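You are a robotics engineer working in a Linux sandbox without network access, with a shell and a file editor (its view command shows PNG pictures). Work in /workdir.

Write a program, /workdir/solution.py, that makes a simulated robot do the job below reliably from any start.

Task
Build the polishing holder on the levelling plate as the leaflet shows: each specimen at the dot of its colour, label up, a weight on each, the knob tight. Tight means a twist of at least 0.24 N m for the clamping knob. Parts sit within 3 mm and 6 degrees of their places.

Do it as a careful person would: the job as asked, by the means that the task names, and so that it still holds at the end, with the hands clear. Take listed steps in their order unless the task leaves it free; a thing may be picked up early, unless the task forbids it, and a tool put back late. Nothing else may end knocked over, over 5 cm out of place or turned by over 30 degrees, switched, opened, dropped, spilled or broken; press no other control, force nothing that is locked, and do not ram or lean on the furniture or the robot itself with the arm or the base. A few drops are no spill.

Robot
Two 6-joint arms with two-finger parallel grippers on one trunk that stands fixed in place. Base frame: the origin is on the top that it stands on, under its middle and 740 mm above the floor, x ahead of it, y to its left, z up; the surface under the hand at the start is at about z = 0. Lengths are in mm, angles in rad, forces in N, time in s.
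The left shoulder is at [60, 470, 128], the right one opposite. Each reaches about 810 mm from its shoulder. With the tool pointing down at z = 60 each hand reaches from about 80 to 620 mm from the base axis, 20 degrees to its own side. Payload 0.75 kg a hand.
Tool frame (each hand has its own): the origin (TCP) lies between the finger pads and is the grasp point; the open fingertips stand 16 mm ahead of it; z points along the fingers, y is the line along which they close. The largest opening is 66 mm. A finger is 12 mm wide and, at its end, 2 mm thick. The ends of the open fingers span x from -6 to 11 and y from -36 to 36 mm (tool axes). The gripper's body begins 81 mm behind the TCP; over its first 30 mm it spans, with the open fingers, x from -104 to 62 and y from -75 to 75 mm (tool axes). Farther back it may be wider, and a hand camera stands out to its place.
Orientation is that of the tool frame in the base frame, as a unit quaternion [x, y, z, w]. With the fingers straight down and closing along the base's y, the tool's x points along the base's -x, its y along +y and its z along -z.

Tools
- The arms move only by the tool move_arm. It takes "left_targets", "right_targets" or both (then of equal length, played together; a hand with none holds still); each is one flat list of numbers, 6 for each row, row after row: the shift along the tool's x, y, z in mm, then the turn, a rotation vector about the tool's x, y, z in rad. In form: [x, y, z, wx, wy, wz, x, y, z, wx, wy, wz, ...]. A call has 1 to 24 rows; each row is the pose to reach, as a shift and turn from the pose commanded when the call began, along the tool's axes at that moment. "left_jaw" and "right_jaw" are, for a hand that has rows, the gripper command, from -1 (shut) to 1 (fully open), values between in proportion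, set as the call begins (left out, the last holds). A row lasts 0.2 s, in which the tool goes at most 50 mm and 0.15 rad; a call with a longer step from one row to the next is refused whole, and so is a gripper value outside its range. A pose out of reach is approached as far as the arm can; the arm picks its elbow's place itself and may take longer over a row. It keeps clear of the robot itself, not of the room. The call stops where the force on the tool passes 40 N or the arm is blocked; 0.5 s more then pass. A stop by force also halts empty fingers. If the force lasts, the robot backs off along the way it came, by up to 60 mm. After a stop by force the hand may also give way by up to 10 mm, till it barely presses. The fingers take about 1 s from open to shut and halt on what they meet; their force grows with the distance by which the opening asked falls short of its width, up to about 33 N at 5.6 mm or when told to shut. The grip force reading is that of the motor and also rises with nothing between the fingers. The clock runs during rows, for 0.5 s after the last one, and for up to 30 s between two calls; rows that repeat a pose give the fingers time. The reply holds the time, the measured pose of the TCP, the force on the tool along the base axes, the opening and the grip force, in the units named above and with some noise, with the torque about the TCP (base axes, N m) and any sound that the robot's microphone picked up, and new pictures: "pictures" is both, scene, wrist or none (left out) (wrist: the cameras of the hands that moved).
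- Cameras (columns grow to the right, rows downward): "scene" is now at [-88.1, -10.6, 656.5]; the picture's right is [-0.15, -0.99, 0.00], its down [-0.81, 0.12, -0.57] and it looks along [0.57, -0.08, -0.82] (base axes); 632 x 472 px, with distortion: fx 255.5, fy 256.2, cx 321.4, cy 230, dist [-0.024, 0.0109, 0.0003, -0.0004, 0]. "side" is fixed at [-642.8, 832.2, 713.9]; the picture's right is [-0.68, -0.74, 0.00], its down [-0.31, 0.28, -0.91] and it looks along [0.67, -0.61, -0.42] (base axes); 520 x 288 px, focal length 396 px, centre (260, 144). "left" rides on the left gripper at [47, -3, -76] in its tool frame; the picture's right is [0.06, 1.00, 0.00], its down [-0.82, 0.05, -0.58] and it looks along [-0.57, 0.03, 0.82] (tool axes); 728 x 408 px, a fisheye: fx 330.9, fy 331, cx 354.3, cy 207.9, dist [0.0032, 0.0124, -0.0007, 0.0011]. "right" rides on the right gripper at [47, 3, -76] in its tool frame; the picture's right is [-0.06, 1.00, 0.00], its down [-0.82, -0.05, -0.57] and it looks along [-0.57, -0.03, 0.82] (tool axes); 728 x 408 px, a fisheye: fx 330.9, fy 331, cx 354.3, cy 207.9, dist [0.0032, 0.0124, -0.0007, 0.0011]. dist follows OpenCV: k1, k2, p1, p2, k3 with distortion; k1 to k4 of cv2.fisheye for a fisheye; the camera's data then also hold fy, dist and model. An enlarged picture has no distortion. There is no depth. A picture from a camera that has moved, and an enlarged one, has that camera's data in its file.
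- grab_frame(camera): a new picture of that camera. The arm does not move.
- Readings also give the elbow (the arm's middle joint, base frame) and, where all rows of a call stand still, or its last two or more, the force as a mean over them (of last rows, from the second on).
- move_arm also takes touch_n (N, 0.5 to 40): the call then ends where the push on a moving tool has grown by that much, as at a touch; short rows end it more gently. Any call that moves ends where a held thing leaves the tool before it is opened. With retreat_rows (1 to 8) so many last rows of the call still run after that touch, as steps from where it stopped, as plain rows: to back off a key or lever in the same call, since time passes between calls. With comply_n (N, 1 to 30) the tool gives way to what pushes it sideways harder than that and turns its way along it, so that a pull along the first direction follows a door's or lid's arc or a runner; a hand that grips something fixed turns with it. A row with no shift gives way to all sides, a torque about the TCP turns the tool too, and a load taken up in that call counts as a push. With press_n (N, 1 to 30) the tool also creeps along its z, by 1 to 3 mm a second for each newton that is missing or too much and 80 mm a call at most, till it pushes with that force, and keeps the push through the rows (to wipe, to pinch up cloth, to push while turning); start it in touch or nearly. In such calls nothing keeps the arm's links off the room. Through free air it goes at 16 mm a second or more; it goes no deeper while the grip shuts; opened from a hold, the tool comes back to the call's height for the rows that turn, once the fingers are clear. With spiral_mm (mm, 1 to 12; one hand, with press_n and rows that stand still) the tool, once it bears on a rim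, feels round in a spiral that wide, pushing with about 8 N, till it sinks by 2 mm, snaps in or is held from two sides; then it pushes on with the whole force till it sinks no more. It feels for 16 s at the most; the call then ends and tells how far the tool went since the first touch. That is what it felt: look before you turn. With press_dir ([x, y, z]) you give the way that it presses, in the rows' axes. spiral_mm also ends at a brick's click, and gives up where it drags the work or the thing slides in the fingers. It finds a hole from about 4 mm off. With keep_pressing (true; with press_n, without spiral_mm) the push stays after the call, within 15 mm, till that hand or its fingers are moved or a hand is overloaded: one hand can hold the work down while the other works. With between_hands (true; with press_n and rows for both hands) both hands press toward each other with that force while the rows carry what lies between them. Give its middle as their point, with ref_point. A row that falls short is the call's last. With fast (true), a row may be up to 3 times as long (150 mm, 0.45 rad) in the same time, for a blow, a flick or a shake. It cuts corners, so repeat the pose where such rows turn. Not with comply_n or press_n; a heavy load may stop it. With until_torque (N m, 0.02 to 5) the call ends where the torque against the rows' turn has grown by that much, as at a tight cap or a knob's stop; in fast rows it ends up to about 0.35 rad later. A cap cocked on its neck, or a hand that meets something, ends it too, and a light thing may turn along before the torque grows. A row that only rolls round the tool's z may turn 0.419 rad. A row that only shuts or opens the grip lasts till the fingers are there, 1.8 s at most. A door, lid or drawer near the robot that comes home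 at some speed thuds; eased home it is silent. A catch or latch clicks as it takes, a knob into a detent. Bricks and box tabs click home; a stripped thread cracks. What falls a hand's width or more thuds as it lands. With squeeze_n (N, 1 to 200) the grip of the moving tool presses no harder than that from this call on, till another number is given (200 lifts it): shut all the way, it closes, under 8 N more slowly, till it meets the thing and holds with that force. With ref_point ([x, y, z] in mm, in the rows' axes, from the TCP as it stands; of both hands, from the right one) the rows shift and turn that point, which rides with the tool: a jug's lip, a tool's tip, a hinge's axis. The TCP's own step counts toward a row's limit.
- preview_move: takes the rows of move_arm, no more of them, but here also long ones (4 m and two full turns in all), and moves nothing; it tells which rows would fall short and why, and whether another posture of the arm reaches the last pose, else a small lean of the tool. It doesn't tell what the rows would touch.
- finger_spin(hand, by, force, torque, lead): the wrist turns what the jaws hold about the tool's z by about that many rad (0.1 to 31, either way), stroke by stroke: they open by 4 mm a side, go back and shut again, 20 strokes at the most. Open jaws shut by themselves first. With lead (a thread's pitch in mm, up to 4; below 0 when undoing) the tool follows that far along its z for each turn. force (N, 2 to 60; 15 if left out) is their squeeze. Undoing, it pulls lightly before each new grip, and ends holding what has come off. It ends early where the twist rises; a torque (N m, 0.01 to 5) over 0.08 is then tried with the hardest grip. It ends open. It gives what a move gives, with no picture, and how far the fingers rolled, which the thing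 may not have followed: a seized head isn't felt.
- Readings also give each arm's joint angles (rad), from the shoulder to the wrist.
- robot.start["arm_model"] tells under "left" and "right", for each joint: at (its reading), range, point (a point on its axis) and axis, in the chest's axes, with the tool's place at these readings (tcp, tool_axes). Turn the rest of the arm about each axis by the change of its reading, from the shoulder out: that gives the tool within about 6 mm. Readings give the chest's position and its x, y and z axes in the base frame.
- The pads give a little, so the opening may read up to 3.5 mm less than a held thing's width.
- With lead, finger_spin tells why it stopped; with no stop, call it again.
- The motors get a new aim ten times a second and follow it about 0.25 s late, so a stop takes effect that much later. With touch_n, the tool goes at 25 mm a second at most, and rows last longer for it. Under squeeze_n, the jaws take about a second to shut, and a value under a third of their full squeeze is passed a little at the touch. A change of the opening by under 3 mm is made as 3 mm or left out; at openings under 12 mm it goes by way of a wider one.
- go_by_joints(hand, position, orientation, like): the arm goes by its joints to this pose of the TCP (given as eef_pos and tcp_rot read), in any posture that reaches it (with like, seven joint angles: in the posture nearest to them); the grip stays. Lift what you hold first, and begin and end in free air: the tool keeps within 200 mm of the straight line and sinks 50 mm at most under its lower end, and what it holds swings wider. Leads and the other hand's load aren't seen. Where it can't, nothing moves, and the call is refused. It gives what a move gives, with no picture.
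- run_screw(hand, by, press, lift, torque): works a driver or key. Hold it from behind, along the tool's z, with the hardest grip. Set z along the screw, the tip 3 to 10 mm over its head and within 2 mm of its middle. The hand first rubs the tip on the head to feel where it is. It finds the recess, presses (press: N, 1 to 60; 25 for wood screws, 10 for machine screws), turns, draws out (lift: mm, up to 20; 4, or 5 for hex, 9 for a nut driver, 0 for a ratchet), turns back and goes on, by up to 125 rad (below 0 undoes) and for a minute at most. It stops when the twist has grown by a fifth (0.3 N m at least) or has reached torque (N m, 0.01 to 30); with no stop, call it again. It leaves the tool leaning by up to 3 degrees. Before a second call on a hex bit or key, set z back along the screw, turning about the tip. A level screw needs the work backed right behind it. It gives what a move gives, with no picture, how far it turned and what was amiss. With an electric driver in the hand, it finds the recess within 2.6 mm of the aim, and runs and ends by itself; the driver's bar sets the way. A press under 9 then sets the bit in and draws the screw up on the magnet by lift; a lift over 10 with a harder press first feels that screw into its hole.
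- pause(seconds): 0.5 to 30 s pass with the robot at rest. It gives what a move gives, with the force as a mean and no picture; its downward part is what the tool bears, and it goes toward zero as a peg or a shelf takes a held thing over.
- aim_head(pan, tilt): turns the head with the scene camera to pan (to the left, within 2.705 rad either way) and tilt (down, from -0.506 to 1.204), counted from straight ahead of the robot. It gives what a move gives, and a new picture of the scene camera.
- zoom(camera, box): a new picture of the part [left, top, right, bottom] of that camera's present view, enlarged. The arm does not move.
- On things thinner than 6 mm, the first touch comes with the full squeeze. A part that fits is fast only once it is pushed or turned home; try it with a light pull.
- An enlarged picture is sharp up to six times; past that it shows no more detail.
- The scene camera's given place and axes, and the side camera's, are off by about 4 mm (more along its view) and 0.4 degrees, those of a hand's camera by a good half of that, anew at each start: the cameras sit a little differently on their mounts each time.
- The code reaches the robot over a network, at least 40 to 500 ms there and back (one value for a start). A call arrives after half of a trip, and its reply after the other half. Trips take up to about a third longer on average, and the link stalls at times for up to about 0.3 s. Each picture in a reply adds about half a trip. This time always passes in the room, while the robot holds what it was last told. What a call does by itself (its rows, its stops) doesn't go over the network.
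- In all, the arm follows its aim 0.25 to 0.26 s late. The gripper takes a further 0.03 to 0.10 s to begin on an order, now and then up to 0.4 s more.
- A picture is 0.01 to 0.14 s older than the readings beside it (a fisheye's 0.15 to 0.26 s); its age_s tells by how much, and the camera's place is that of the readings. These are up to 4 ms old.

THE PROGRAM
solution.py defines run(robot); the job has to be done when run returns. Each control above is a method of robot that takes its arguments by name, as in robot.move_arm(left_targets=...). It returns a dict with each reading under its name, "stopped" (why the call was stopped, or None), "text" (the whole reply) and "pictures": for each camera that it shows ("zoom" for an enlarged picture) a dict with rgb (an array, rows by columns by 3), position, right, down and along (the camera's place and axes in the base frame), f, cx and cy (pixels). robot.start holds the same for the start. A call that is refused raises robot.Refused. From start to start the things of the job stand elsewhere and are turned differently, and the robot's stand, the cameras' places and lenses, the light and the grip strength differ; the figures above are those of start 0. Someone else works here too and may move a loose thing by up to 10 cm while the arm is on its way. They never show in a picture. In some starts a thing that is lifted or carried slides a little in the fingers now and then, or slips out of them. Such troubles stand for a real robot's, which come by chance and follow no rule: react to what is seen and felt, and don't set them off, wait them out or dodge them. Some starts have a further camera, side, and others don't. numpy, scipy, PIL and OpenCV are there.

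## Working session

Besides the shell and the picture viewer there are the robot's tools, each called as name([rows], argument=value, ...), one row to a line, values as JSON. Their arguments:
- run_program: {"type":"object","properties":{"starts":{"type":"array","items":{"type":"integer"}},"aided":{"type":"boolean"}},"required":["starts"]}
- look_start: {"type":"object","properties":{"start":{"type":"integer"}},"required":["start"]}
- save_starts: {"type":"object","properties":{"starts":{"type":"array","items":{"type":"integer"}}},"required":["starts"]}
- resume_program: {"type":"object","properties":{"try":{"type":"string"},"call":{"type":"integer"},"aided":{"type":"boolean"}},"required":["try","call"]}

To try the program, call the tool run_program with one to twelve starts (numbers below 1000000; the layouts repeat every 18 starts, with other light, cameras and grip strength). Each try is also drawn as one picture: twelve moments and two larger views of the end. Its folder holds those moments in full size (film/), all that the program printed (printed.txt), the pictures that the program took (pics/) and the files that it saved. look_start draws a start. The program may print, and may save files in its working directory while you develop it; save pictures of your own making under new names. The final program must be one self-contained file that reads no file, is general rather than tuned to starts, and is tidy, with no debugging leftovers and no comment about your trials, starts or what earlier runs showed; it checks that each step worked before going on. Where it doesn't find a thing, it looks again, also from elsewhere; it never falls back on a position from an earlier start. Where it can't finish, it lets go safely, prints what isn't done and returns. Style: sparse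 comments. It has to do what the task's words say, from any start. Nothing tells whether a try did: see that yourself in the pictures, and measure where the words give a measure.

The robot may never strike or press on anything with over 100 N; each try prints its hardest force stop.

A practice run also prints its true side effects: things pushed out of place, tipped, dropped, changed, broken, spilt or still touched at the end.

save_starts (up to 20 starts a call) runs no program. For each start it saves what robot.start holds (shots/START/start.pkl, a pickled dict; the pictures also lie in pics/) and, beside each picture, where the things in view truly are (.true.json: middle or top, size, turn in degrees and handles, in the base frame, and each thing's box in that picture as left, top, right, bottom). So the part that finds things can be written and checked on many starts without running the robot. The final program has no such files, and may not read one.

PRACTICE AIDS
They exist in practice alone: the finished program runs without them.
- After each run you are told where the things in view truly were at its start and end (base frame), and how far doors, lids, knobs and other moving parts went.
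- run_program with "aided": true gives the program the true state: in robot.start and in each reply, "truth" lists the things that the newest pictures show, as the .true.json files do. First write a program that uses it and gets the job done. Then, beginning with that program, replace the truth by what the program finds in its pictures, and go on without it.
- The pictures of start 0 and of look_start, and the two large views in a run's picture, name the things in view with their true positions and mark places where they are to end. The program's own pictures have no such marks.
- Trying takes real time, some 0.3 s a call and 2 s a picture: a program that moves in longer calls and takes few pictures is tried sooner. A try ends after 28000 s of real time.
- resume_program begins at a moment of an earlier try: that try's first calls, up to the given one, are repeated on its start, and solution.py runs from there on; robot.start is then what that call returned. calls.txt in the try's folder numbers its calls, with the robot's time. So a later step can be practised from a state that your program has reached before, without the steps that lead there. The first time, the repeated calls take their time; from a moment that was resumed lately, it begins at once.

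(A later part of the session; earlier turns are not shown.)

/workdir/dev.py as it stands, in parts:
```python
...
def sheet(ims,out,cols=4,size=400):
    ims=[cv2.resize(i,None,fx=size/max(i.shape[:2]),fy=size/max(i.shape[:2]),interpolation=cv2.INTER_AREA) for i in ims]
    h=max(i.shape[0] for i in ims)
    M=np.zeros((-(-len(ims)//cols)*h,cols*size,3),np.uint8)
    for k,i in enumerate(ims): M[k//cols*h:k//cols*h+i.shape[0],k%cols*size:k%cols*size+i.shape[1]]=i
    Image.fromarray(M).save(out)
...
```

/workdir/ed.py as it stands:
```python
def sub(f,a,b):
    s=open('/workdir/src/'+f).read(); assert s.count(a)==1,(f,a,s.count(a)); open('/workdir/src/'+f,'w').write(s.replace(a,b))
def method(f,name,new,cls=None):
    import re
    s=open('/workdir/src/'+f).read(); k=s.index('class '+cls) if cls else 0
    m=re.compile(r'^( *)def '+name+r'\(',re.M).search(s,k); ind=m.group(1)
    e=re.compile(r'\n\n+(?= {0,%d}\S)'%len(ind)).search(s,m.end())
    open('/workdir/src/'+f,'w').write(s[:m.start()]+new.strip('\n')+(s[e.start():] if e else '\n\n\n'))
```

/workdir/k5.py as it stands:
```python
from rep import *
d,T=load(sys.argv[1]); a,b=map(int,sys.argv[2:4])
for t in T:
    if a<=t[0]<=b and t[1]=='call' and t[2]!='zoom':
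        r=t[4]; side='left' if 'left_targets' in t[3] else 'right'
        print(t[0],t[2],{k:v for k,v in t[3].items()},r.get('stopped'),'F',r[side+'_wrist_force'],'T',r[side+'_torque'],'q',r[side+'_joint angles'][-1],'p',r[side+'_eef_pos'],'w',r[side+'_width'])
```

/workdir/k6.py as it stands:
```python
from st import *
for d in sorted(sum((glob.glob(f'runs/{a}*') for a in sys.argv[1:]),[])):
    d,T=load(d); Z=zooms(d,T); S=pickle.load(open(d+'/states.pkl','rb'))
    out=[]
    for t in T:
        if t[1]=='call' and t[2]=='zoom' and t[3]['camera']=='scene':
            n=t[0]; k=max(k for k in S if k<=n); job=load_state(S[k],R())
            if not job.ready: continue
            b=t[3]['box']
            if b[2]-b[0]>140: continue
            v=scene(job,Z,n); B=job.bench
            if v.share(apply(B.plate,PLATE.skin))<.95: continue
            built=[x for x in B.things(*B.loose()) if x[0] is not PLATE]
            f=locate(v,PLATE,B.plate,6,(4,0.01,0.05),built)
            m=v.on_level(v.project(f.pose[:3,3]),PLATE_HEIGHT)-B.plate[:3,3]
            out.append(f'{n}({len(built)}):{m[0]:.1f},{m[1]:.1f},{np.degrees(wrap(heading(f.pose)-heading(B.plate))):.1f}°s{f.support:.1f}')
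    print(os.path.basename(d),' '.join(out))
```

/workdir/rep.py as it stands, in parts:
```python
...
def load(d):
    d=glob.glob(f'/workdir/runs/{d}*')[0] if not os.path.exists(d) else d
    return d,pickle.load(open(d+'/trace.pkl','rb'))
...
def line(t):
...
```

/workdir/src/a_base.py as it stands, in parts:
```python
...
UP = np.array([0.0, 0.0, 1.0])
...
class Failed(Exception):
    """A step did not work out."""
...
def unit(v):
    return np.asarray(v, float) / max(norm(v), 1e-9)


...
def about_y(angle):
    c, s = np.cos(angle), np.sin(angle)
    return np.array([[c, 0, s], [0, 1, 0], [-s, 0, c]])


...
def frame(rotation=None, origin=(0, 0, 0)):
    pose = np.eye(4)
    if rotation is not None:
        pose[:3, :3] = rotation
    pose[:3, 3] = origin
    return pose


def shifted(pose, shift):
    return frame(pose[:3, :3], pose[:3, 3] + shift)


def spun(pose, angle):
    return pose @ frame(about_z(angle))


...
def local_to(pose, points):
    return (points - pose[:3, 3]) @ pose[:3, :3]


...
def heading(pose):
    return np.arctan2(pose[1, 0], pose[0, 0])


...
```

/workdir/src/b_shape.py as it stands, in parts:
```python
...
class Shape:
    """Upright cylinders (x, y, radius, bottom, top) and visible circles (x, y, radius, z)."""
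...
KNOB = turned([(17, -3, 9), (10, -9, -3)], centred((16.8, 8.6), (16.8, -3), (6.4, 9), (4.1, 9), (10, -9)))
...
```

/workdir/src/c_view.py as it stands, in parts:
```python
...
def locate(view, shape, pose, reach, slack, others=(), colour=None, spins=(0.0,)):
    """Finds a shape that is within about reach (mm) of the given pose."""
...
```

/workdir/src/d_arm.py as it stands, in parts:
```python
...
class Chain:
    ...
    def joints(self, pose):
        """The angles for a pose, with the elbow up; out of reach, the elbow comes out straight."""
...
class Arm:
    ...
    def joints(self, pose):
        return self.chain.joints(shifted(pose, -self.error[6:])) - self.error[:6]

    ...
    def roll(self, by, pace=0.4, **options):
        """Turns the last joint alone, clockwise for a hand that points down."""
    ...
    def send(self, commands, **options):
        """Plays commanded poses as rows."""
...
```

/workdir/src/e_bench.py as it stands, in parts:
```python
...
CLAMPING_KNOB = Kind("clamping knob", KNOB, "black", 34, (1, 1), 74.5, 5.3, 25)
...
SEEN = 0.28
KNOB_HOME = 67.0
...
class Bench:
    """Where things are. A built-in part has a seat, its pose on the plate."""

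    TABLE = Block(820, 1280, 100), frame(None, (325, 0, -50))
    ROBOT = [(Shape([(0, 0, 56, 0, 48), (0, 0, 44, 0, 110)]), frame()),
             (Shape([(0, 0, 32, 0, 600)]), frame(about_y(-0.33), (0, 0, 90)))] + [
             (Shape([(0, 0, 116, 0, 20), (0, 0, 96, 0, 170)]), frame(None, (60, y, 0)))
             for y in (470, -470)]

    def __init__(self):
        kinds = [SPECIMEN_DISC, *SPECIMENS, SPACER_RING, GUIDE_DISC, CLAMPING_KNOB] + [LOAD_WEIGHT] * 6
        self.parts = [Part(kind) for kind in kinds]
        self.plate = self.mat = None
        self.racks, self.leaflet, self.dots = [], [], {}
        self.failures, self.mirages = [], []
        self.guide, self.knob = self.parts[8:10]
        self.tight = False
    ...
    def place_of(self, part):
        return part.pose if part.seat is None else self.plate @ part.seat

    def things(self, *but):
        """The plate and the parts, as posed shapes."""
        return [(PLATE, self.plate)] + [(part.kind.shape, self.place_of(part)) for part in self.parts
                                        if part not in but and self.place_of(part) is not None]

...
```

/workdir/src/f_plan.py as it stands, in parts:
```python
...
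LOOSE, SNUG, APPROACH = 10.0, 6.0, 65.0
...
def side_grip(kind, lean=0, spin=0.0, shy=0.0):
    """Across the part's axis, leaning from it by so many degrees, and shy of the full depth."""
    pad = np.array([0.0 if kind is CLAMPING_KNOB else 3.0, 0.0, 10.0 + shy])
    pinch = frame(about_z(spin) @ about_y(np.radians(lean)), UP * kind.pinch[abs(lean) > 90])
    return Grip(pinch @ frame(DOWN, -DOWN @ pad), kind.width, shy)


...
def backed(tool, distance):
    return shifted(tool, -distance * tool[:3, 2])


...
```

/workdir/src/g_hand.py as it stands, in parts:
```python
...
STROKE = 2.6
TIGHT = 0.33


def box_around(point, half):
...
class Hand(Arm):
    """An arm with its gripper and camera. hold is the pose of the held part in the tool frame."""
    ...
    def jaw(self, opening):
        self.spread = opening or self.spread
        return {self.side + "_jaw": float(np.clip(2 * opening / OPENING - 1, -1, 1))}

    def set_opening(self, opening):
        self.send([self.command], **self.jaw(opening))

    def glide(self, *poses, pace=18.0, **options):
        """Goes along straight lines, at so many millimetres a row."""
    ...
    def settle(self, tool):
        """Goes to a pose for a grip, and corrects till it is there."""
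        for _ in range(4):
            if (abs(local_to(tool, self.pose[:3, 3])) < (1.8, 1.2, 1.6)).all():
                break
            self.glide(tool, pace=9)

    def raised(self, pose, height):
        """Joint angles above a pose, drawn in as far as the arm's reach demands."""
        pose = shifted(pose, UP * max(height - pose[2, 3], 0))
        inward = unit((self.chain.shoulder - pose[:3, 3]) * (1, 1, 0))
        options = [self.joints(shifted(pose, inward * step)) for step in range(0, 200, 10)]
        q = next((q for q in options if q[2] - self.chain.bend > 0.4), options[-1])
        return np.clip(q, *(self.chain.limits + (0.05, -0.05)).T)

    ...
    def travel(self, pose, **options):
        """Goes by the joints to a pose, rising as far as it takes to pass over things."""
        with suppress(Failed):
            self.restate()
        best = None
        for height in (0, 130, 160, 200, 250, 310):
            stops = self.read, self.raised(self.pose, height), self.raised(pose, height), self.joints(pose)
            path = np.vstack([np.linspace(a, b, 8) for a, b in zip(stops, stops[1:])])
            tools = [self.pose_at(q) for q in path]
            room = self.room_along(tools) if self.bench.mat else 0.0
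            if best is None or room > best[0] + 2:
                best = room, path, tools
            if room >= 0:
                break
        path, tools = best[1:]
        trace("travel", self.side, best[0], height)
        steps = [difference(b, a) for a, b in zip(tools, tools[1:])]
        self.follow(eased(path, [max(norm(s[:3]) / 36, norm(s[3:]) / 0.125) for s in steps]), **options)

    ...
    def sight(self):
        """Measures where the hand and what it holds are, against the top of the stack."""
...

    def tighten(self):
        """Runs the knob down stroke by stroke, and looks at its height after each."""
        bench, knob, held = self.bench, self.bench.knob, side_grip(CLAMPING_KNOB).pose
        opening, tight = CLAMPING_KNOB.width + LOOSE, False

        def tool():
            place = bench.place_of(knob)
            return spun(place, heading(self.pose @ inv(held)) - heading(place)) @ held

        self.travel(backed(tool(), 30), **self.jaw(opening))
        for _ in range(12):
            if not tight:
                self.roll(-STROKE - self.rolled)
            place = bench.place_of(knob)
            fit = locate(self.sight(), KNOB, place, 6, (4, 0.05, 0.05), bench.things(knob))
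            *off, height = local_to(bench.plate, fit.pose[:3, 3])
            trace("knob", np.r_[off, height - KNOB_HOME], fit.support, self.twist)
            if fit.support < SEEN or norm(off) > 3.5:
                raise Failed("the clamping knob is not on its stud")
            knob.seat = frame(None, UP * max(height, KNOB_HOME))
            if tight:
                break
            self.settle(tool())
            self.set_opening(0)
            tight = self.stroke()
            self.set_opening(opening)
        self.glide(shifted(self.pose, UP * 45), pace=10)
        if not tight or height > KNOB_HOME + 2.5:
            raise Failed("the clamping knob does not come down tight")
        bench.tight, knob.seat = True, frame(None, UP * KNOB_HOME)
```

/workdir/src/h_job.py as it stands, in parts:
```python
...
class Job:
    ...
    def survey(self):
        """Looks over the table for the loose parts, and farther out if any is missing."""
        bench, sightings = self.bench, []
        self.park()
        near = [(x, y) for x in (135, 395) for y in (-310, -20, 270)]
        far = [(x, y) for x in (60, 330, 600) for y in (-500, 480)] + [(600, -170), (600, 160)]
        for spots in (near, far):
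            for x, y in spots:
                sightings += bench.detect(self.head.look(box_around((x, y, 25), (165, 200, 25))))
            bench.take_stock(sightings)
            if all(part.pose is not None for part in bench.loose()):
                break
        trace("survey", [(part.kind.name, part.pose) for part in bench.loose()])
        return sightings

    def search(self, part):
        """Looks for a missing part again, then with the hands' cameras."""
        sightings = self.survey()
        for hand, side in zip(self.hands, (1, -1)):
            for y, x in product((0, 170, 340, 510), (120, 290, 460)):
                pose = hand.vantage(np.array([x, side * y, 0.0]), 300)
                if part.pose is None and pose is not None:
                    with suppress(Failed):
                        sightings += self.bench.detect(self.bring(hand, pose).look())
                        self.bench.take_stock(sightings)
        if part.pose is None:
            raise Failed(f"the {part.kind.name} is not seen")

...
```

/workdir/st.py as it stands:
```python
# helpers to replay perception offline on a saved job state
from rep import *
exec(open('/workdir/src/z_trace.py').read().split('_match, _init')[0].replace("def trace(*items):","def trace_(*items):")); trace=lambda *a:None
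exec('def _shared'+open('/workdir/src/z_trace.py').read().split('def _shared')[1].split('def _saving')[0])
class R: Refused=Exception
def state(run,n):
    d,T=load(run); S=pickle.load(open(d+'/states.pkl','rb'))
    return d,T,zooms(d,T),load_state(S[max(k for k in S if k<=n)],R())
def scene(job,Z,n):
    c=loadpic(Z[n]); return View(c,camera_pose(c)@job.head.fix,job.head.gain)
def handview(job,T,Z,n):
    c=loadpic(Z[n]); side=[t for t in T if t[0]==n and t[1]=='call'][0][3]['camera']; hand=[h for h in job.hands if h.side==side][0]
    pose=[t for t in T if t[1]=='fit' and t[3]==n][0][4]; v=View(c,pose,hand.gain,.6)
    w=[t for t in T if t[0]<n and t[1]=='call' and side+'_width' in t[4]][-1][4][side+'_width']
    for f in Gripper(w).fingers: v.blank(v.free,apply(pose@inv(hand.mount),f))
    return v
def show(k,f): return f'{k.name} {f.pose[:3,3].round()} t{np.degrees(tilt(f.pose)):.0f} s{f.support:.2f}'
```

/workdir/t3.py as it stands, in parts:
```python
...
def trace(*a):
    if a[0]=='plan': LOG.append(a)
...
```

```bash
cd /workdir && export OMP_NUM_THREADS=1
python3 k6.py 024_start121 024_start127 024_start130 024_start104; for r in 024_start121 024_start127 024_start130; do echo == $r; python3 rep.py $r knob twist | awk '{printf "%s |", $0} END {print ""}' | sed 's/idle//g; s/twist/t/g'; done
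```

```text
024_start104 60(1):-0.0,0.1,0.0°s0.8 199(7):-0.1,0.0,0.0°s0.7 224(8):-0.0,0.0,0.0°s0.7 248(9):-0.1,0.0,0.0°s0.7 487(16):0.2,-1.2,-0.5°s0.7
024_start121 63(1):0.0,0.1,0.0°s0.8 202(7):0.1,0.0,-0.0°s0.7 226(8):0.1,0.0,-0.0°s0.7 253(9):0.1,0.0,-0.0°s0.7 364(10):-1.8,3.6,-0.9°s0.7 365(10):-1.6,3.6,-0.9°s0.7 511(16):0.2,-0.1,-0.0°s0.7
024_start127 61(1):0.1,-0.0,-0.0°s0.8 156(5):-0.0,-0.1,-0.0°s0.7 157(5):0.1,-0.0,-0.0°s0.7 208(7):0.1,-0.1,-0.1°s0.7 235(8):0.1,-0.1,-0.1°s0.7 263(9):0.1,-0.1,-0.1°s0.7 481(16):0.8,-2.1,-1.4°s0.6
024_start130 60(1):0.0,0.0,-0.0°s0.7 106(3):-0.1,0.0,-0.0°s0.7 107(3):0.0,0.0,-0.0°s0.7 209(7):0.1,0.1,-0.0°s0.7 234(8):0.1,0.1,-0.0°s0.7 262(9):0.1,0.1,-0.0°s0.6 504(16):-1.4,-4.8,-0.9°s0.3
== 024_start121
285 knob [ 0.9 -0.2  8.8] s0.70 tw 0.00 |294 knob [ 0.8 -0.1  7.5] s0.80 tw -0.03 |300 knob [ 0.8 -0.1  6.4] s0.79 tw -0.03 |307 knob [ 0.8 -0.2  5.4] s0.79 tw -0.03 |315 knob [ 0.8 -0.2  4.3] s0.76 tw -0.02 |323 knob [ 0.8 -0.1  3.3] s0.75 tw 0.00 |330 knob [ 0.9 -0.1  2.3] s0.78 tw -0.03 |336 knob [ 0.8 -0.1  1.2] s0.78 tw -0.03 |339 t 0.17  0.04 at -1.05 |340 t 0.20  0.04 at -1.02 |341 t 0.24  0.04 at -0.98 |342 t 0.26  0.04 at -0.95 |343 t 0.28  0.04 at -0.91 |344 t 0.30  0.04 at -0.87 |345 t 0.35  0.04 at -0.85 |346 t 0.43  0.04 at -0.80 |348 knob [-0.  -0.9  0.8] s0.77 tw 0.04 |
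== 024_start127
286 knob [0.6 0.1 8.8] s0.77 tw 0.00 |294 knob [0.6 0.1 7.5] s0.87 tw 0.01 |301 knob [0.6 0.1 6.4] s0.81 tw 0.01 |307 knob [0.6 0.1 5.4] s0.79 tw 0.01 |314 knob [0.6 0.1 4.4] s0.85 tw -0.04 |322 knob [0.6 0.1 3.4] s0.81 tw -0.01 |329 knob [0.6 0.1 2.3] s0.84 tw -0.08 |336 knob [0.5 0.1 1.3] s0.81 tw -0.02 |340 t 0.08  0.05 at -0.01 |341 t 0.44  0.05 at -0.01 |343 knob [-0.7 -0.1  0.9] s0.75 tw 0.01 |
== 024_start130
308 knob [0.7 0.5 8.8] s0.75 tw -0.04 |315 knob [0.6 0.5 7.5] s0.81 tw -0.00 |321 knob [0.7 0.5 6.5] s0.77 tw 0.02 |331 knob [0.7 0.5 5.6] s0.80 tw 0.00 |339 knob [0.4 0.5 4.5] s0.81 tw -0.03 |346 knob [0.6 0.6 3.5] s0.81 tw 0.01 |353 knob [0.6 0.6 2.4] s0.80 tw -0.03 |359 knob [0.7 0.6 1.4] s0.79 tw -0.02 |363 t 0.11  0.06 at -0.05 |364 t 0.24  0.06 at -0.02 |365 t 0.15  0.06 at 0.02 |366 t 0.18  0.06 at 0.06 |367 t 0.25  0.06 at 0.09 |368 t 0.33  0.06 at 0.13 |369 t 0.42  0.06 at 0.16 |371 knob [-0.7  0.1  0.9] s0.74 tw -0.01 |
```

```bash
cd /workdir && export OMP_NUM_THREADS=1; python3 rep.py 024_start114 trouble plan survey | tail -22 | cut -c1-170 | head -9; python3 rep.py 024_start114 195 225 call | cut -c1-110
```

```text
199 TROUBLE Failed('the spacer ring has moved')
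218 survey spaNone gui[459, 348, 0] cla[242, 334, 0] loa[435, -277, 0] loa[338, -371, 0] loa[405, -342, 0] loa[314, -135, 0] loa[455, -164, 179] loa[319, -241, 0]
232 survey spaNone gui[459, 348, 0] cla[242, 334, 0] loa[435, -277, 0] loa[338, -371, 0] loa[405, -342, 0] loa[314, -135, 0] loa[455, -164, 179] loa[318, -241, 0]
273 TROUBLE Failed('the spacer ring is not seen')
292 survey spaNone gui[459, 348, 0] cla[242, 334, 0] loa[435, -277, 0] loa[338, -371, 0] loa[405, -342, 0] loa[455, -164, 179] loa[314, -135, 0] loa[319, -241, 0]
306 survey spaNone gui[459, 348, 0] cla[242, 334, 0] loa[435, -277, 0] loa[338, -371, 0] loa[405, -342, 0] loa[455, -164, 179] loa[314, -135, 0] loa[318, -241, 0]
347 TROUBLE Failed('the spacer ring is not seen')
366 survey spaNone gui[459, 348, 0] cla[242, 334, 0] loa[435, -277, 0] loa[338, -371, 0] loa[405, -342, 0] loa[455, -164, 179] loa[314, -135, 0] loa[319, -241, 0]
380 survey spaNone gui[459, 348, 0] cla[242, 334, 0] loa[435, -277, 0] loa[338, -371, 0] loa[405, -342, 0] loa[455, -164, 179] loa[318, -241, 0] loa[314, -135, 0]
195 call zoom {'camera': 'scene', 'box': [275, 160, 375, 252]} 
196 call move_arm {'left_targets': 17, 'left_jaw': 0.33333333333333326} 
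197 call zoom {'camera': 'left', 'box': [150, 0, 558, 408]} 
198 call move_arm {'left_targets': 5} 
199 call zoom {'camera': 'left', 'box': [150, 0, 558, 408]} 
200 call move_arm {'left_targets': 10} 
201 call move_arm {'left_targets': 17} 
202 call zoom {'camera': 'scene', 'box': [63, 116, 579, 333]} 
203 call zoom {'camera': 'scene', 'box': [267, 167, 384, 264]} 
204 call zoom {'camera': 'scene', 'box': [275, 160, 375, 252]} 
205 call zoom {'camera': 'scene', 'box': [365, 193, 600, 348]} 
206 call zoom {'camera': 'scene', 'box': [222, 194, 441, 349]} 
207 call zoom {'camera': 'scene', 'box': [64, 194, 292, 349]} 
208 call zoom {'camera': 'scene', 'box': [359, 113, 551, 231]} 
209 call zoom {'camera': 'scene', 'box': [239, 113, 420, 231]} 
210 call zoom {'camera': 'scene', 'box': [108, 114, 296, 232]} 
211 call zoom {'camera': 'scene', 'box': [448, 222, 632, 392]} 
212 call zoom {'camera': 'scene', 'box': [0, 223, 201, 393]} 
213 call zoom {'camera': 'scene', 'box': [429, 130, 632, 256]} 
214 call zoom {'camera': 'scene', 'box': [0, 132, 218, 258]} 
215 call zoom {'camera': 'scene', 'box': [415, 63, 599, 162]} 
216 call zoom {'camera': 'scene', 'box': [51, 65, 231, 163]} 
217 call zoom {'camera': 'scene', 'box': [308, 64, 467, 162]} 
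218 call zoom {'camera': 'scene', 'box': [177, 65, 336, 163]} 
219 call zoom {'camera': 'scene', 'box': [365, 193, 600, 348]} 
220 call zoom {'camera': 'scene', 'box': [222, 194, 441, 349]} 
221 call zoom {'camera': 'scene', 'box': [64, 194, 292, 349]} 
222 call zoom {'camera': 'scene', 'box': [359, 113, 551, 231]} 
223 call zoom {'camera': 'scene', 'box': [239, 113, 420, 231]} 
224 call zoom {'camera': 'scene', 'box': [108, 114, 296, 232]} 
225 call zoom {'camera': 'scene', 'box': [448, 222, 632, 392]} 
```

```bash
cd /workdir && export OMP_NUM_THREADS=1; python3 rep.py 024_start130 275 400 sight knob plan | cut -c1-70 | grep -v knob; python3 k5.py 024_start130 322 370 | sed 's/right_targets//; s/move_arm//; s/the commanded pose is now the measured one//' | cut -c1-170
```

```text
277 sight [-0.  0.  0.4][-0.1 -0.  0. ] s0.77 hold [ 0.1  0.  10.2] ax
286 sight [ 0. -0.1 -0.1][-0.1 0.  0.1] s0.78 hold [ 0.1  0.  10.3] ax
297 sight [ 0.1 -0. -0.1][ 0. -0.1 0. ] s0.76 hold [ 0.1  0.  10.2] ax
304 sight [-0.4 0.8 -1.4][ 0.2 0. -0.1] s0.70 hold [ 0.1  0.  10.2] ax
308 sight [0.2 0.4 0.7][ 0.3 -0.3 0.2] s0.76 hold [ 3.1 -0.1 18.5] ax 
315 sight [-0.1 0. -0.1][ 0.1 0. -0.2] s0.76 hold [ 3.1 -0.1 18.5] ax 
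321 sight [ 0.1 0.2 -0.1][ 0. -0.  0.2] s0.75 hold [ 3.1 -0.1 18.5] ax
331 sight [ 0.1 -0.1 0.3][0. 0. 0.1] s0.75 hold [ 3.1 -0.1 18.5] ax [-
339 sight [-3.7 4.8 -0.1][ 0.1 -0.1 4.2] s0.76 hold [ 3.1 -0.1 18.5] a
346 sight [0.5 0.3 0.1][-0.  0.2 1.3] s0.75 hold [ 3.1 -0.1 18.5] ax [
353 sight [-0.4 0.2 -0.3][0. 0.2 0.5] s0.77 hold [ 3.1 -0.1 18.5] ax [
359 sight [ 0. -0.3 0.1][-0.  0.1 0.2] s0.75 hold [ 3.1 -0.1 18.5] ax 
371 sight [-0.1 -0.1 0.2][-0.1 0.2 0.1] s0.73 hold [ 3.1 -0.1 18.5] ax
372 PLAN load weight right lean 0/0.0 cost 0.0/0.0 final True
375 PLAN load weight right lean 0/0.0 cost 0.0/0.0 final True
382 sight [ 1.7 -3.1 -0.8][-0.1 0.  0.1] s0.55 hold [ 1.8 -0.3 23.3] a
384 sight [-0.6 -0.1 0.1][ 0.1 -0.1 0.1] s0.67 hold [ 2.6 -0.2 23.3] a
392 sight [0.1 0.2 0. ][-0.1 0.2 -0.1] s0.52 hold [ 2.6 -0.2 23.3] ax 
392 PLAN load weight right lean 0/0.0 cost 0.0/0.0 final True
394 PLAN load weight right lean 0/0.0 cost 0.0/0.0 final True
322  {'': 3} None F [-1.1, -2.4, 1.9] T [0.04, -0.04, 0.0] q -2.594 p [270.5, -13.5, 101.6] w 43.7
323  {'': 3} None F [5.7, 11.3, 0.0] T [0.0, 0.03, 0.01] q -2.59 p [271.2, -14.3, 103.6] w 43.7
324  {'': 3} None F [3.7, 7.7, -2.1] T [0.07, 0.03, -0.01] q -2.59 p [271.2, -14.3, 103.9] w 43.7
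325  {'': 3} None F [3.9, 8.0, -0.4] T [-0.01, -0.05, -0.03] q -2.599 p [270.9, -14.1, 106.3] w 43.7
326  {'': 1, 'right_jaw': -1.0} None F [5.7, 12.0, 0.7] T [-0.22, 0.11, -0.02] q -2.601 p [270.4, -14.4, 106.5] w 31.8
327  {'': 24, 'until_torque': 0.12} None F [7.6, 13.8, 0.4] T [-0.29, -0.25, 0.04] q 0.232 p [271.1, -13.6, 105.9] w 31.4
328  {'': 21, 'until_torque': 0.12} None F [3.9, 6.5, 0.0] T [-0.16, -0.31, 0.05] q 2.594 p [271.1, -14.7, 105.7] w 31.4
329  {'': 1, 'right_jaw': 0.33333333333333326} None F [1.4, 4.2, -3.0] T [0.14, -0.17, 0.04] q 2.595 p [270.2, -14.4, 105.7] w 43.7
330  {'': 14} None F [2.1, 5.9, -0.9] T [-0.23, 0.05, 0.01] q -2.59 p [270.3, -14.9, 107.4] w 43.7
332  {'': 3} None F [-5.0, -9.6, -2.8] T [0.22, -0.12, 0.01] q -2.59 p [272.0, -11.7, 104.9] w 43.7
333  {'': 3} None F [5.4, 11.4, -0.8] T [0.01, 0.08, -0.01] q -2.585 p [270.3, -15.4, 104.3] w 43.7
334  {'': 1, 'right_jaw': -1.0} None F [4.7, 12.1, -0.5] T [-0.22, 0.19, 0.03] q -2.587 p [268.5, -15.4, 104.1] w 32.6
335  {'': 24, 'until_torque': 0.12} None F [8.3, 14.7, 0.9] T [-0.11, 0.12, 0.04] q 0.239 p [276.0, -16.7, 103.9] w 32.6
336  {'': 21, 'until_torque': 0.12} None F [3.8, 5.7, -0.5] T [-0.3, 0.37, 0.05] q 2.595 p [274.8, -21.1, 103.6] w 32.2
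337  {'': 1, 'right_jaw': 0.33333333333333326} None F [3.2, 6.1, -0.8] T [-0.22, 0.06, 0.04] q 2.604 p [269.8, -18.0, 103.7] w 44.4
338  {'': 15} None F [1.0, 1.9, -0.9] T [0.1, 0.05, -0.03] q -2.597 p [270.0, -16.2, 106.2] w 44.4
340  {'': 4} None F [5.7, 10.7, 1.1] T [-0.22, 0.04, -0.01] q -2.611 p [274.6, -19.0, 104.3] w 44.4
341  {'': 1, 'right_jaw': -1.0} None F [5.2, 11.8, 1.4] T [-0.43, 0.07, -0.04] q -2.613 p [274.3, -18.9, 104.3] w 32.9
342  {'': 24, 'until_torque': 0.12} None F [3.0, 8.2, -0.3] T [-0.18, -0.24, 0.06] q 0.222 p [274.6, -18.6, 103.8] w 32.9
343  {'': 21, 'until_torque': 0.12} None F [3.7, 9.2, -0.2] T [-0.04, -0.25, 0.07] q 2.592 p [274.7, -19.0, 103.6] w 32.9
344  {'': 1, 'right_jaw': 0.33333333333333326} None F [1.4, 3.1, -1.2] T [0.22, -0.02, -0.02] q 2.601 p [274.7, -19.7, 103.6] w 43.7
345  {'': 15} None F [4.2, 8.7, 1.7] T [-0.14, 0.1, 0.01] q -2.592 p [274.3, -19.8, 104.3] w 43.7
347  {'': 3} None F [-2.5, -6.7, -1.4] T [0.17, 0.0, 0.0] q -2.59 p [274.8, -18.9, 102.3] w 43.7
348  {'': 1, 'right_jaw': -1.0} None F [1.4, 1.9, 4.3] T [-0.18, 0.07, 0.0] q -2.59 p [274.5, -18.7, 102.0] w 32.2
349  {'': 24, 'until_torque': 0.12} None F [2.9, 4.3, 4.4] T [-0.14, 0.14, 0.04] q 0.236 p [274.6, -18.9, 101.8] w 32.2
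350  {'': 21, 'until_torque': 0.12} None F [2.6, 4.5, 6.6] T [-0.23, 0.06, 0.07] q 2.595 p [274.4, -18.9, 101.3] w 32.2
351  {'': 1, 'right_jaw': 0.33333333333333326} None F [0.6, 0.3, 2.8] T [-0.17, 0.12, 0.05] q 2.601 p [274.2, -18.7, 101.3] w 44.0
352  {'': 15} None F [-1.5, -4.1, -1.5] T [0.24, 0.01, -0.04] q -2.592 p [274.5, -18.8, 100.9] w 44.0
354  {'': 1, 'right_jaw': -1.0} None F [0.1, -0.8, 0.9] T [0.01, 0.0, 0.03] q -2.594 p [274.7, -18.9, 100.9] w 31.4
355  {'': 24, 'until_torque': 0.12} None F [-2.8, -5.0, -0.4] T [0.19, -0.22, 0.04] q 0.23 p [274.3, -18.8, 100.0] w 31.4
356  {'': 21, 'until_torque': 0.12} None F [0.7, 2.3, 2.7] T [0.07, -0.11, 0.04] q 2.585 p [274.5, -18.5, 99.6] w 31.4
357  {'': 1, 'right_jaw': 0.33333333333333326} None F [-0.8, -1.6, -0.3] T [0.07, -0.03, 0.0] q 2.592 p [274.5, -18.5, 99.6] w 44.4
358  {'': 14} None F [-0.5, -0.7, -1.1] T [-0.24, 0.07, -0.01] q -2.595 p [274.6, -19.8, 98.5] w 44.4
360  {'': 3} None F [3.9, 7.8, -0.3] T [-0.08, -0.02, 0.02] q -2.59 p [274.4, -19.8, 100.5] w 44.4
361  {'': 1, 'right_jaw': -1.0} None F [4.6, 11.3, -0.7] T [-0.17, 0.2, -0.04] q -2.592 p [273.7, -19.2, 100.4] w 32.6
362  {'': 24, 'until_torque': 0.12} stopped in row 23 (right hand): the torque grew by the amount asked;  F [-1.8, -3.1, -0.6] T [0.13, -0.08, -0.2] q -0.052 p [274.6, -1
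363  {'': 2} None F [-1.2, -2.1, 0.2] T [0.24, -0.07, 0.11] q -0.052 p [274.6, -18.2, 100.0] w 32.2
364  {'': 2} None F [-0.2, -1.9, -0.3] T [0.14, -0.07, 0.24] q -0.024 p [274.6, -18.2, 100.0] w 32.2
365  {'': 2} None F [-0.8, -2.4, 0.0] T [0.18, -0.16, 0.15] q 0.021 p [274.5, -18.3, 100.0] w 31.8
366  {'': 2} None F [-3.1, -7.3, -0.3] T [0.24, -0.12, 0.18] q 0.063 p [274.3, -18.7, 100.0] w 31.4
367  {'': 2} None F [1.8, 0.9, 1.4] T [-0.24, -0.03, 0.26] q 0.089 p [274.4, -18.5, 99.9] w 31.4
368  {'': 2} None F [4.8, 7.2, 5.7] T [-0.24, 0.11, 0.33] q 0.127 p [274.6, -18.3, 99.9] w 31.4
369  {'': 2} None F [-2.4, -7.0, -0.9] T [0.26, -0.01, 0.41] q 0.162 p [274.6, -18.3, 99.9] w 31.4
370  {'': 1, 'right_jaw': 0.33333333333333326} None F [-2.6, -4.0, -1.4] T [0.14, -0.02, -0.01] q 0.204 p [274.5, -18.6, 100.0] w 44.4
```

```bash
cd /workdir && cat resume.py; export OMP_NUM_THREADS=1; for r in 024_start130 024_start121 024_start127; do python3 rep.py $r state knob | grep -B1 -m1 knob | head -1; done; python3 - <<'E'
from st import *
d,T,Z,job=state('024_start114',200)
ims=[np.array(Image.open(f).convert('RGB')) for f in [sorted(glob.glob(d+'/pics/*_scene.png'))[-1],Z[207],Z[212]]]
sheet(ims,'v/a.png',3,520)
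E
```

```text
# resume.py RUN CALL [extra.py] : builds solution.py to go on from the last saved state at or before CALL
import sys,glob,pickle,os
d=glob.glob(f'/workdir/runs/{sys.argv[1]}*')[0]; S=pickle.load(open(d+'/states.pkl','rb')); T=pickle.load(open(d+'/trace.pkl','rb'))
n=max(k for k in S if k<=int(sys.argv[2])); what=[t[2] for t in T if t[1]=='state' and t[0]==n][-1]
open('/tmp/res.py','w').write(f'RESUME = ({n}, {S[n]!r}, {what!r})\n')
os.system('python3 /workdir/build.py /tmp/res.py '+' '.join(sys.argv[3:])); print(os.path.basename(d),'call',n,what)
304 state ['step']
281 state ['step']
281 state ['step']
```

View /workdir/v/a.png

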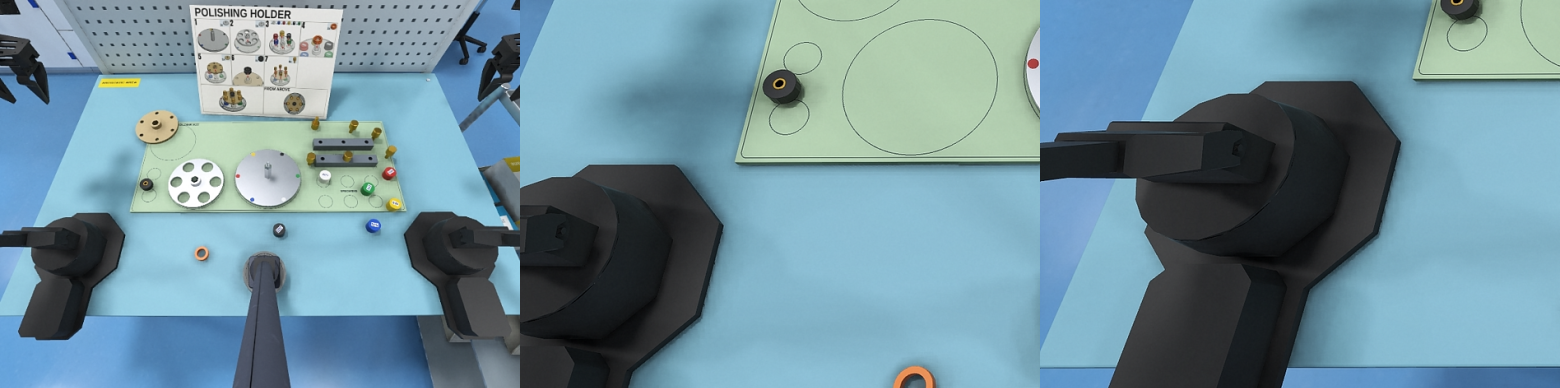

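```bash
cd /workdir && export OMP_NUM_THREADS=1; python3 - <<'E'
from ed import *
sub('h_job.py','''        far = [(x, y) for x in (60, 330, 600) for y in (-500, 480)] + [(600, -170), (600, 160)]
''','''        far = [*product((60, 330, 600), (-500, 480)), *product((0, 600), (-180, 170))]
''')
sub('h_job.py','''        near = [(x, y) for x in (135, 395) for y in (-310, -20, 270)]
''','''        near = product((135, 395), (-310, -20, 270))
''')
sub('h_job.py','product((0, 170, 340, 510), (120, 290, 460))','product((0, 170, 340, 510), (0, 160, 320, 480))')
sub('e_bench.py','''             (Shape([(0, 0, 32, 0, 600)]), frame(about_y(-0.33), (0, 0, 90)))] + [
             (Shape([(0, 0, 116, 0, 20), (0, 0, 96, 0, 170)]), frame(None, (60, y, 0)))
             for y in (470, -470)]
''','''             (Shape([(0, 0, 32, 0, 600)]), frame(about_y(-0.33), (0, 0, 90)))]
    ROBOT += [(Shape([(0, 0, 116, 0, 20), (0, 0, 96, 0, 170), (-110, 0, 85, 0, 90)]), frame(None, (60, y, 0)))
              for y in (470, -470)]
''')
method('g_hand.py','raised','''    def raised(self, pose, height, span):
        """Joint angles above a pose, drawn in to the span, and as far as the arm's reach demands."""
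        pose = shifted(pose, UP * max(height - pose[2, 3], 0))
        inward = (self.chain.shoulder - pose[:3, 3]) * (1, 1, 0)
        options = [self.joints(shifted(pose, unit(inward) * step))
                   for step in max(norm(inward) - span, 0) + np.arange(0, 200, 10)]
        q = next((q for q in options if q[2] - self.chain.bend > 0.4), options[-1])
        return np.clip(q, *(self.chain.limits + (0.05, -0.05)).T)
''')
sub('g_hand.py','''rising as far as it takes to pass over things."""''','''rising and drawing in as far as it takes to pass things."""''')
sub('g_hand.py','''        for height in (0, 130, 160, 200, 250, 310):
            stops = self.read, self.raised(self.pose, height), self.raised(pose, height), self.joints(pose)
''','''        for span, height in product((np.inf, 320), (0, 130, 160, 200, 250, 310)):
            stops = self.read, *(self.raised(end, height, span) for end in (self.pose, pose)), self.joints(pose)
''')
sub('g_hand.py','''    def set_opening(self, opening):
        self.send([self.command], **self.jaw(opening))
''','''    def set_opening(self, opening, squeeze=HARD):
        self.send([self.command], squeeze_n=squeeze, **self.jaw(opening))
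''')
sub('g_hand.py','''TIGHT = 0.33
''','''TIGHT = 0.33
LIGHT, HARD = 4, 200
''')
method('g_hand.py','stroke','''    def run_down(self):
        """One stroke on the knob, with a grip too light to drag the loose plate along."""
        self.set_opening(0, LIGHT)
        if self.roll(STROKE - self.rolled, 0.16, until_torque=0.15):
            self.idling.append(self.twist)

    def pull_tight(self):
        """Turns the knob with a hard grip, as far as the wrist goes; true once it is tight."""
        self.set_opening(0)
        for _ in range(6):
            for _ in range(9):
                self.roll(0.04)
                trace("twist", self.twist, np.median(self.idling), self.rolled)
                if self.twist > np.median(self.idling) + TIGHT:
                    return True
            if self.rolled > STROKE - 0.5 or self.roll(STROKE - 0.4 - self.rolled, 0.12, until_torque=0.12):
                return False
        raise Failed("the clamping knob turns unevenly")
''')
method('g_hand.py','tighten','''    def tighten(self):
        """Turns the knob stroke by stroke, and looks at its height after each."""
        bench, knob, held = self.bench, self.bench.knob, side_grip(CLAMPING_KNOB).pose
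        opening, height, tight = CLAMPING_KNOB.width + LOOSE, np.inf, False

        def tool():
            place = bench.place_of(knob)
            return spun(place, heading(self.pose @ inv(held)) - heading(place)) @ held

        self.travel(backed(tool(), 30), **self.jaw(opening))
        for _ in range(20):
            if not tight:
                self.roll(-STROKE - self.rolled)
            fit = locate(self.sight(), KNOB, bench.place_of(knob), 6, (4, 0.05, 0.05), bench.things(knob))
            before, (*off, height) = height, local_to(bench.plate, fit.pose[:3, 3])
            trace("knob", np.r_[off, height - KNOB_HOME], fit.support, self.twist)
            if fit.support < SEEN or norm(off) > 3.5:
                raise Failed("the clamping knob is not on its stud")
            knob.seat = frame(None, UP * max(height, KNOB_HOME))
            if tight:
                break
            self.settle(tool())
            if height < before - 0.5:
                self.run_down()
            else:
                tight = self.pull_tight()
            self.set_opening(opening)
        self.glide(shifted(self.pose, UP * 45), pace=10)
        if not tight or height > KNOB_HOME + 2.5:
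            raise Failed("the clamping knob does not come down tight")
        bench.tight, knob.seat = True, frame(None, UP * KNOB_HOME)
''')
E
cat > x2.py <<'E'

_tighten = Hand.tighten
def _only(self):
    _tighten(self); raise KeyboardInterrupt
Hand.tighten = _only
E
python3 - <<'E'
import pickle,glob,numpy as np
R=[t[3] for d in glob.glob('/workdir/runs/02[34]*') for t in pickle.load(open(d+'/trace.pkl','rb')) if t[1]=='travel']
R=np.array(R); print(len(R),(R<0).sum(),np.sort(R)[:25].round())
E
tail -c 300 src/g_hand.py | cat -A | tail -4; python3 resume.py 024_start130 304 x2.py
```

```text
1227 3 [-33.  -2.  -1.   0.   0.   0.   0.   0.   0.   0.   0.   0.   0.   0.
   0.   0.   0.   0.   0.   0.   0.   0.   0.   0.   0.]
            raise Failed("the clamping knob does not come down tight")$
        bench.tight, knob.seat = True, frame(None, UP * KNOB_HOME)$
$
$
024_start130 call 304 step
```

resume_program(try="024_start130", call=304)

```text
start 130: the program ran to its end; ended at 629 s after 70 calls; force stops 0; side effects: none; picture: runs/025_start130/film.png
truly, at the start (base frame, mm): specimen disc middle [253.0, 195.0, 20.0], turned -90.0 degrees; guide disc middle [462.0, 330.0, 19.0], turned 167.0 degrees; spacer ring middle [268.0, 376.0, 12.0], turned 8.0 degrees; green specimen middle [246.0, -228.0, 20.0], turned -56.0 degrees; load weight middle [320.0, -170.0, 32.0], turned -90.0 degrees; black specimen middle [195.0, -170.0, 20.0], turned -90.0 degrees; load weight middle [320.0, -240.0, 32.0], turned -90.0 degrees; yellow specimen middle [200.0, -357.0, 20.0], turned -163.0 degrees; load weight middle [320.0, -310.0, 32.0], turned -90.0 degrees; red specimen middle [254.0, -384.0, 20.0], turned 94.0 degrees; load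 weight middle [460.0, -199.0, 31.0], turned -154.0 degrees; blue specimen middle [195.0, -267.0, 20.0], turned -91.0 degrees; load weight middle [452.0, -292.0, 31.0], turned 68.0 degrees; white specimen middle [263.0, -140.0, 20.0], turned 106.0 degrees; load weight middle [466.0, -347.0, 31.0], turned 130.0 degrees; clamping knob middle [285.0, 325.0, 17.0], turned -90.0 degrees
truly, at the end (base frame, mm): specimen disc middle [270.0, -10.0, 32.0], turned -90.0 degrees; guide disc middle [270.0, -10.0, 67.0], turned 90.0 degrees; spacer ring middle [270.0, -11.0, 50.0], turned -56.0 degrees; green specimen middle [270.0, -66.0, 32.0], turned -57.0 degrees; load weight middle [320.0, -170.0, 32.0], turned -90.0 degrees; black specimen middle [318.0, -37.0, 32.0], turned -54.0 degrees; load weight middle [320.0, -240.0, 32.0], turned -90.0 degrees; yellow specimen middle [319.0, 18.0, 32.0], turned -20.0 degrees; load weight middle [320.0, -310.0, 32.0], turned -90.0 degrees; red specimen middle [270.0, 47.0, 32.0], turned -10.0 degrees; load weight middle [460.0, -199.0, 31.0], turned -154.0 degrees; blue specimen middle [221.0, 18.0, 32.0], turned -129.0 degrees; load weight middle [452.0, -292.0, 31.0], turned 68.0 degrees; white specimen middle [222.0, -38.0, 32.0], turned 136.0 degrees; load weight middle [466.0, -347.0, 31.0], turned 130.0 degrees; clamping knob middle [270.0, -10.0, 87.0], turned -137.0 degrees
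Traceback (most recent call last):
  File "solution.py", line 1955, in run
    job.run()
    ~~~~~~~^^
  File "solution.py", line 1883, in run
    if self.step():
       ~~~~~~~~~^^
  File "solution.py", line 1943, in method
    return plain(self)
  File "solution.py", line 1853, in step
    hand.tighten()
    ~~~~~~~~~~~~^^
  File "solution.py", line 1964, in _only
    _tighten(self); raise KeyboardInterrupt
                    ^^^^^^^^^^^^^^^^^^^^^^^
KeyboardInterrupt
```

```bash
cd /workdir && export OMP_NUM_THREADS=1; cat > k5.py <<'E'
# k5.py RUN a b : compact calls + knob lines
from rep import *
d,T=load(sys.argv[1]); a,b=map(int,sys.argv[2:4])
for t in T:
    if not a<=t[0]<=b: continue
    if t[1]=='call' and t[2]=='move_arm':
        r=t[4]; s='left' if 'left_targets' in t[3] else 'right'; o=t[3]
        print(t[0],o[s+'_targets'],'sq%s'%o['squeeze_n'] if o.get(s+'_jaw',0)==-1 else 'open' if s+'_jaw' in o else '','STOP'*bool(r.get('stopped')),'Tz',r[s+'_torque'][2],'q %.2f'%r[s+'_joint angles'][-1],*r[s+'_eef_pos'],'w',r[s+'_width'],'g',r[s+'_grip_force'])
    if t[1]=='knob': print('   ',line(t))
E
python3 k5.py 025_start130 0 999
```

```text
305 19   Tz -0.01 q 0.07 290.6 464.2 307.2 w 40.0 g 0.0
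306 18 open  Tz 0.04 q 1.16 272.9 -15.7 131.8 w 44.4 g 0.1
307 11   Tz 0.02 q -2.59 273.3 -13.0 130.0 w 44.4 g 0.0
    knob [0.6 0.5 8.8] s0.75 tw 0.02
309 5   Tz 0.02 q -2.58 269.9 -12.8 108.3 w 44.4 g 0.1
310 3   Tz -0.01 q -2.59 270.5 -13.7 108.0 w 44.4 g 0.1
311 1 sq4  Tz 0.06 q -2.59 270.3 -14.3 106.7 w 33.7 g 3.6
312 24   Tz 0.04 q 1.17 270.4 -13.8 107.2 w 33.7 g 4.1
313 10   Tz 0.04 q 2.60 270.9 -13.7 108.2 w 33.7 g 3.5
314 1 open  Tz 0.01 q 2.60 271.5 -14.2 108.0 w 43.7 g 0.0
315 15   Tz -0.01 q -2.60 271.5 -14.3 109.3 w 43.7 g 0.0
    knob [0.7 0.5 7.5] s0.82 tw -0.01
317 3   Tz 0.0 q -2.60 272.5 -13.5 105.5 w 43.7 g 0.0
318 1 sq4  Tz -0.02 q -2.60 271.8 -12.9 105.3 w 32.9 g 4.3
319 24   Tz 0.05 q 1.18 271.5 -13.5 104.6 w 32.9 g 3.9
320 10   Tz 0.07 q 2.60 270.9 -12.6 104.3 w 32.2 g 1.9
321 1 open  Tz -0.01 q 2.60 270.9 -12.5 104.2 w 44.4 g 0.0
322 15   Tz -0.04 q -2.59 272.0 -12.3 103.7 w 44.4 g 0.1
    knob [0.8 0.5 6.4] s0.80 tw -0.04
324 3   Tz 0.01 q -2.60 270.6 -13.6 101.6 w 44.4 g 0.0
325 3   Tz 0.01 q -2.59 270.4 -14.8 103.5 w 44.4 g 0.1
326 3   Tz 0.0 q -2.58 271.7 -13.7 106.3 w 44.4 g 0.1
327 1 sq4  Tz 0.01 q -2.59 271.5 -13.4 106.7 w 32.9 g 5.2
328 24   Tz 0.05 q 1.18 270.2 -13.5 107.6 w 32.2 g 2.5
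329 10   Tz 0.03 q 2.59 271.0 -12.8 109.0 w 32.6 g 3.6
330 1 open  Tz 0.01 q 2.60 271.4 -12.1 110.9 w 44.4 g 0.1
331 15   Tz 0.01 q -2.60 271.9 -12.4 109.5 w 44.4 g 0.0
    knob [0.7 0.5 5.4] s0.79 tw 0.01
333 4   Tz 0.0 q -2.60 270.9 -14.4 102.6 w 44.4 g 0.0
334 3   Tz 0.01 q -2.60 270.8 -14.4 104.2 w 44.4 g 0.0
335 1 sq4  Tz -0.01 q -2.60 270.1 -14.1 105.8 w 32.9 g 4.9
336 24   Tz 0.07 q 1.18 271.1 -13.7 106.6 w 32.2 g 3.1
337 10   Tz 0.04 q 2.60 270.9 -13.8 106.4 w 32.2 g 3.0
338 1 open  Tz 0.0 q 2.60 271.4 -13.6 106.5 w 44.4 g 0.2
339 15   Tz -0.05 q -2.60 271.3 -14.0 107.1 w 44.4 g 0.0
    knob [0.7 0.5 4.4] s0.79 tw -0.05
341 3   Tz 0.0 q -2.60 271.1 -14.5 104.6 w 44.4 g 0.0
342 1 sq4  Tz 0.01 q -2.59 270.6 -14.1 102.4 w 32.9 g 5.8
343 24   Tz 0.07 q 1.17 271.2 -13.5 102.6 w 32.2 g 3.0
344 10   Tz 0.05 q 2.59 270.8 -13.8 102.3 w 32.2 g 2.9
345 1 open  Tz 0.0 q 2.60 270.9 -13.8 102.3 w 44.0 g 0.1
346 14   Tz -0.06 q -2.59 270.7 -14.8 102.4 w 44.0 g 0.1
    knob [0.6 0.5 3.2] s0.80 tw -0.06
348 1 sq4  Tz 0.03 q -2.60 270.5 -13.9 102.6 w 32.9 g 5.3
349 24   Tz 0.04 q 1.18 271.1 -13.7 102.4 w 32.2 g 4.1
350 10   Tz 0.09 q 2.58 270.7 -14.0 102.2 w 32.2 g 3.0
351 1 open  Tz 0.01 q 2.60 270.7 -14.3 102.3 w 44.4 g 0.0
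352 14   Tz 0.03 q -2.60 270.5 -14.6 101.8 w 44.4 g 0.1
    knob [0.7 0.5 2.3] s0.76 tw 0.03
354 1 sq4  Tz -0.01 q -2.60 270.2 -14.4 102.0 w 32.9 g 5.0
355 24   Tz 0.05 q 1.17 271.7 -13.8 102.6 w 32.2 g 2.8
356 10   Tz 0.03 q 2.59 271.2 -14.5 102.3 w 32.2 g 2.9
357 1 open  Tz 0.01 q 2.59 271.2 -14.2 102.3 w 44.0 g 0.0
358 14   Tz -0.02 q -2.59 270.9 -15.3 100.6 w 44.0 g 0.0
    knob [0.7 0.5 1.4] s0.77 tw -0.02
360 1 sq4  Tz -0.02 q -2.60 269.8 -14.6 100.9 w 32.9 g 5.5
361 24  STOP Tz -0.03 q -0.13 270.5 -15.1 101.7 w 33.3 g 2.6
362 1 open  Tz -0.02 q -0.14 270.6 -15.0 101.8 w 44.4 g 0.1
363 8   Tz -0.01 q -2.59 271.0 -15.2 101.5 w 44.4 g 0.1
    knob [0.7 0.5 1. ] s0.75 tw -0.01
365 3   Tz -0.01 q -2.60 271.1 -12.7 101.5 w 44.4 g 0.2
366 3   Tz 0.01 q -2.59 270.6 -13.3 100.5 w 44.4 g 0.0
367 1 sq200  Tz 0.04 q -2.59 270.9 -13.7 100.4 w 32.6 g 32.6
368 2   Tz 0.3 q -2.58 270.9 -13.7 100.4 w 32.6 g 32.7
369 2   Tz 0.34 q -2.55 270.9 -13.7 100.4 w 32.6 g 33.4
370 2   Tz 0.36 q -2.51 270.9 -13.7 100.4 w 32.6 g 33.1
371 2   Tz 0.45 q -2.48 270.9 -13.7 100.4 w 32.6 g 32.9
372 1 open  Tz -0.02 q -2.43 270.9 -13.7 100.4 w 43.7 g 0.1
    knob [0.7 0.3 0.9] s0.81 tw -0.02
374 8   Tz 0.02 q -2.43 270.6 -14.5 153.1 w 43.7 g 0.0
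```

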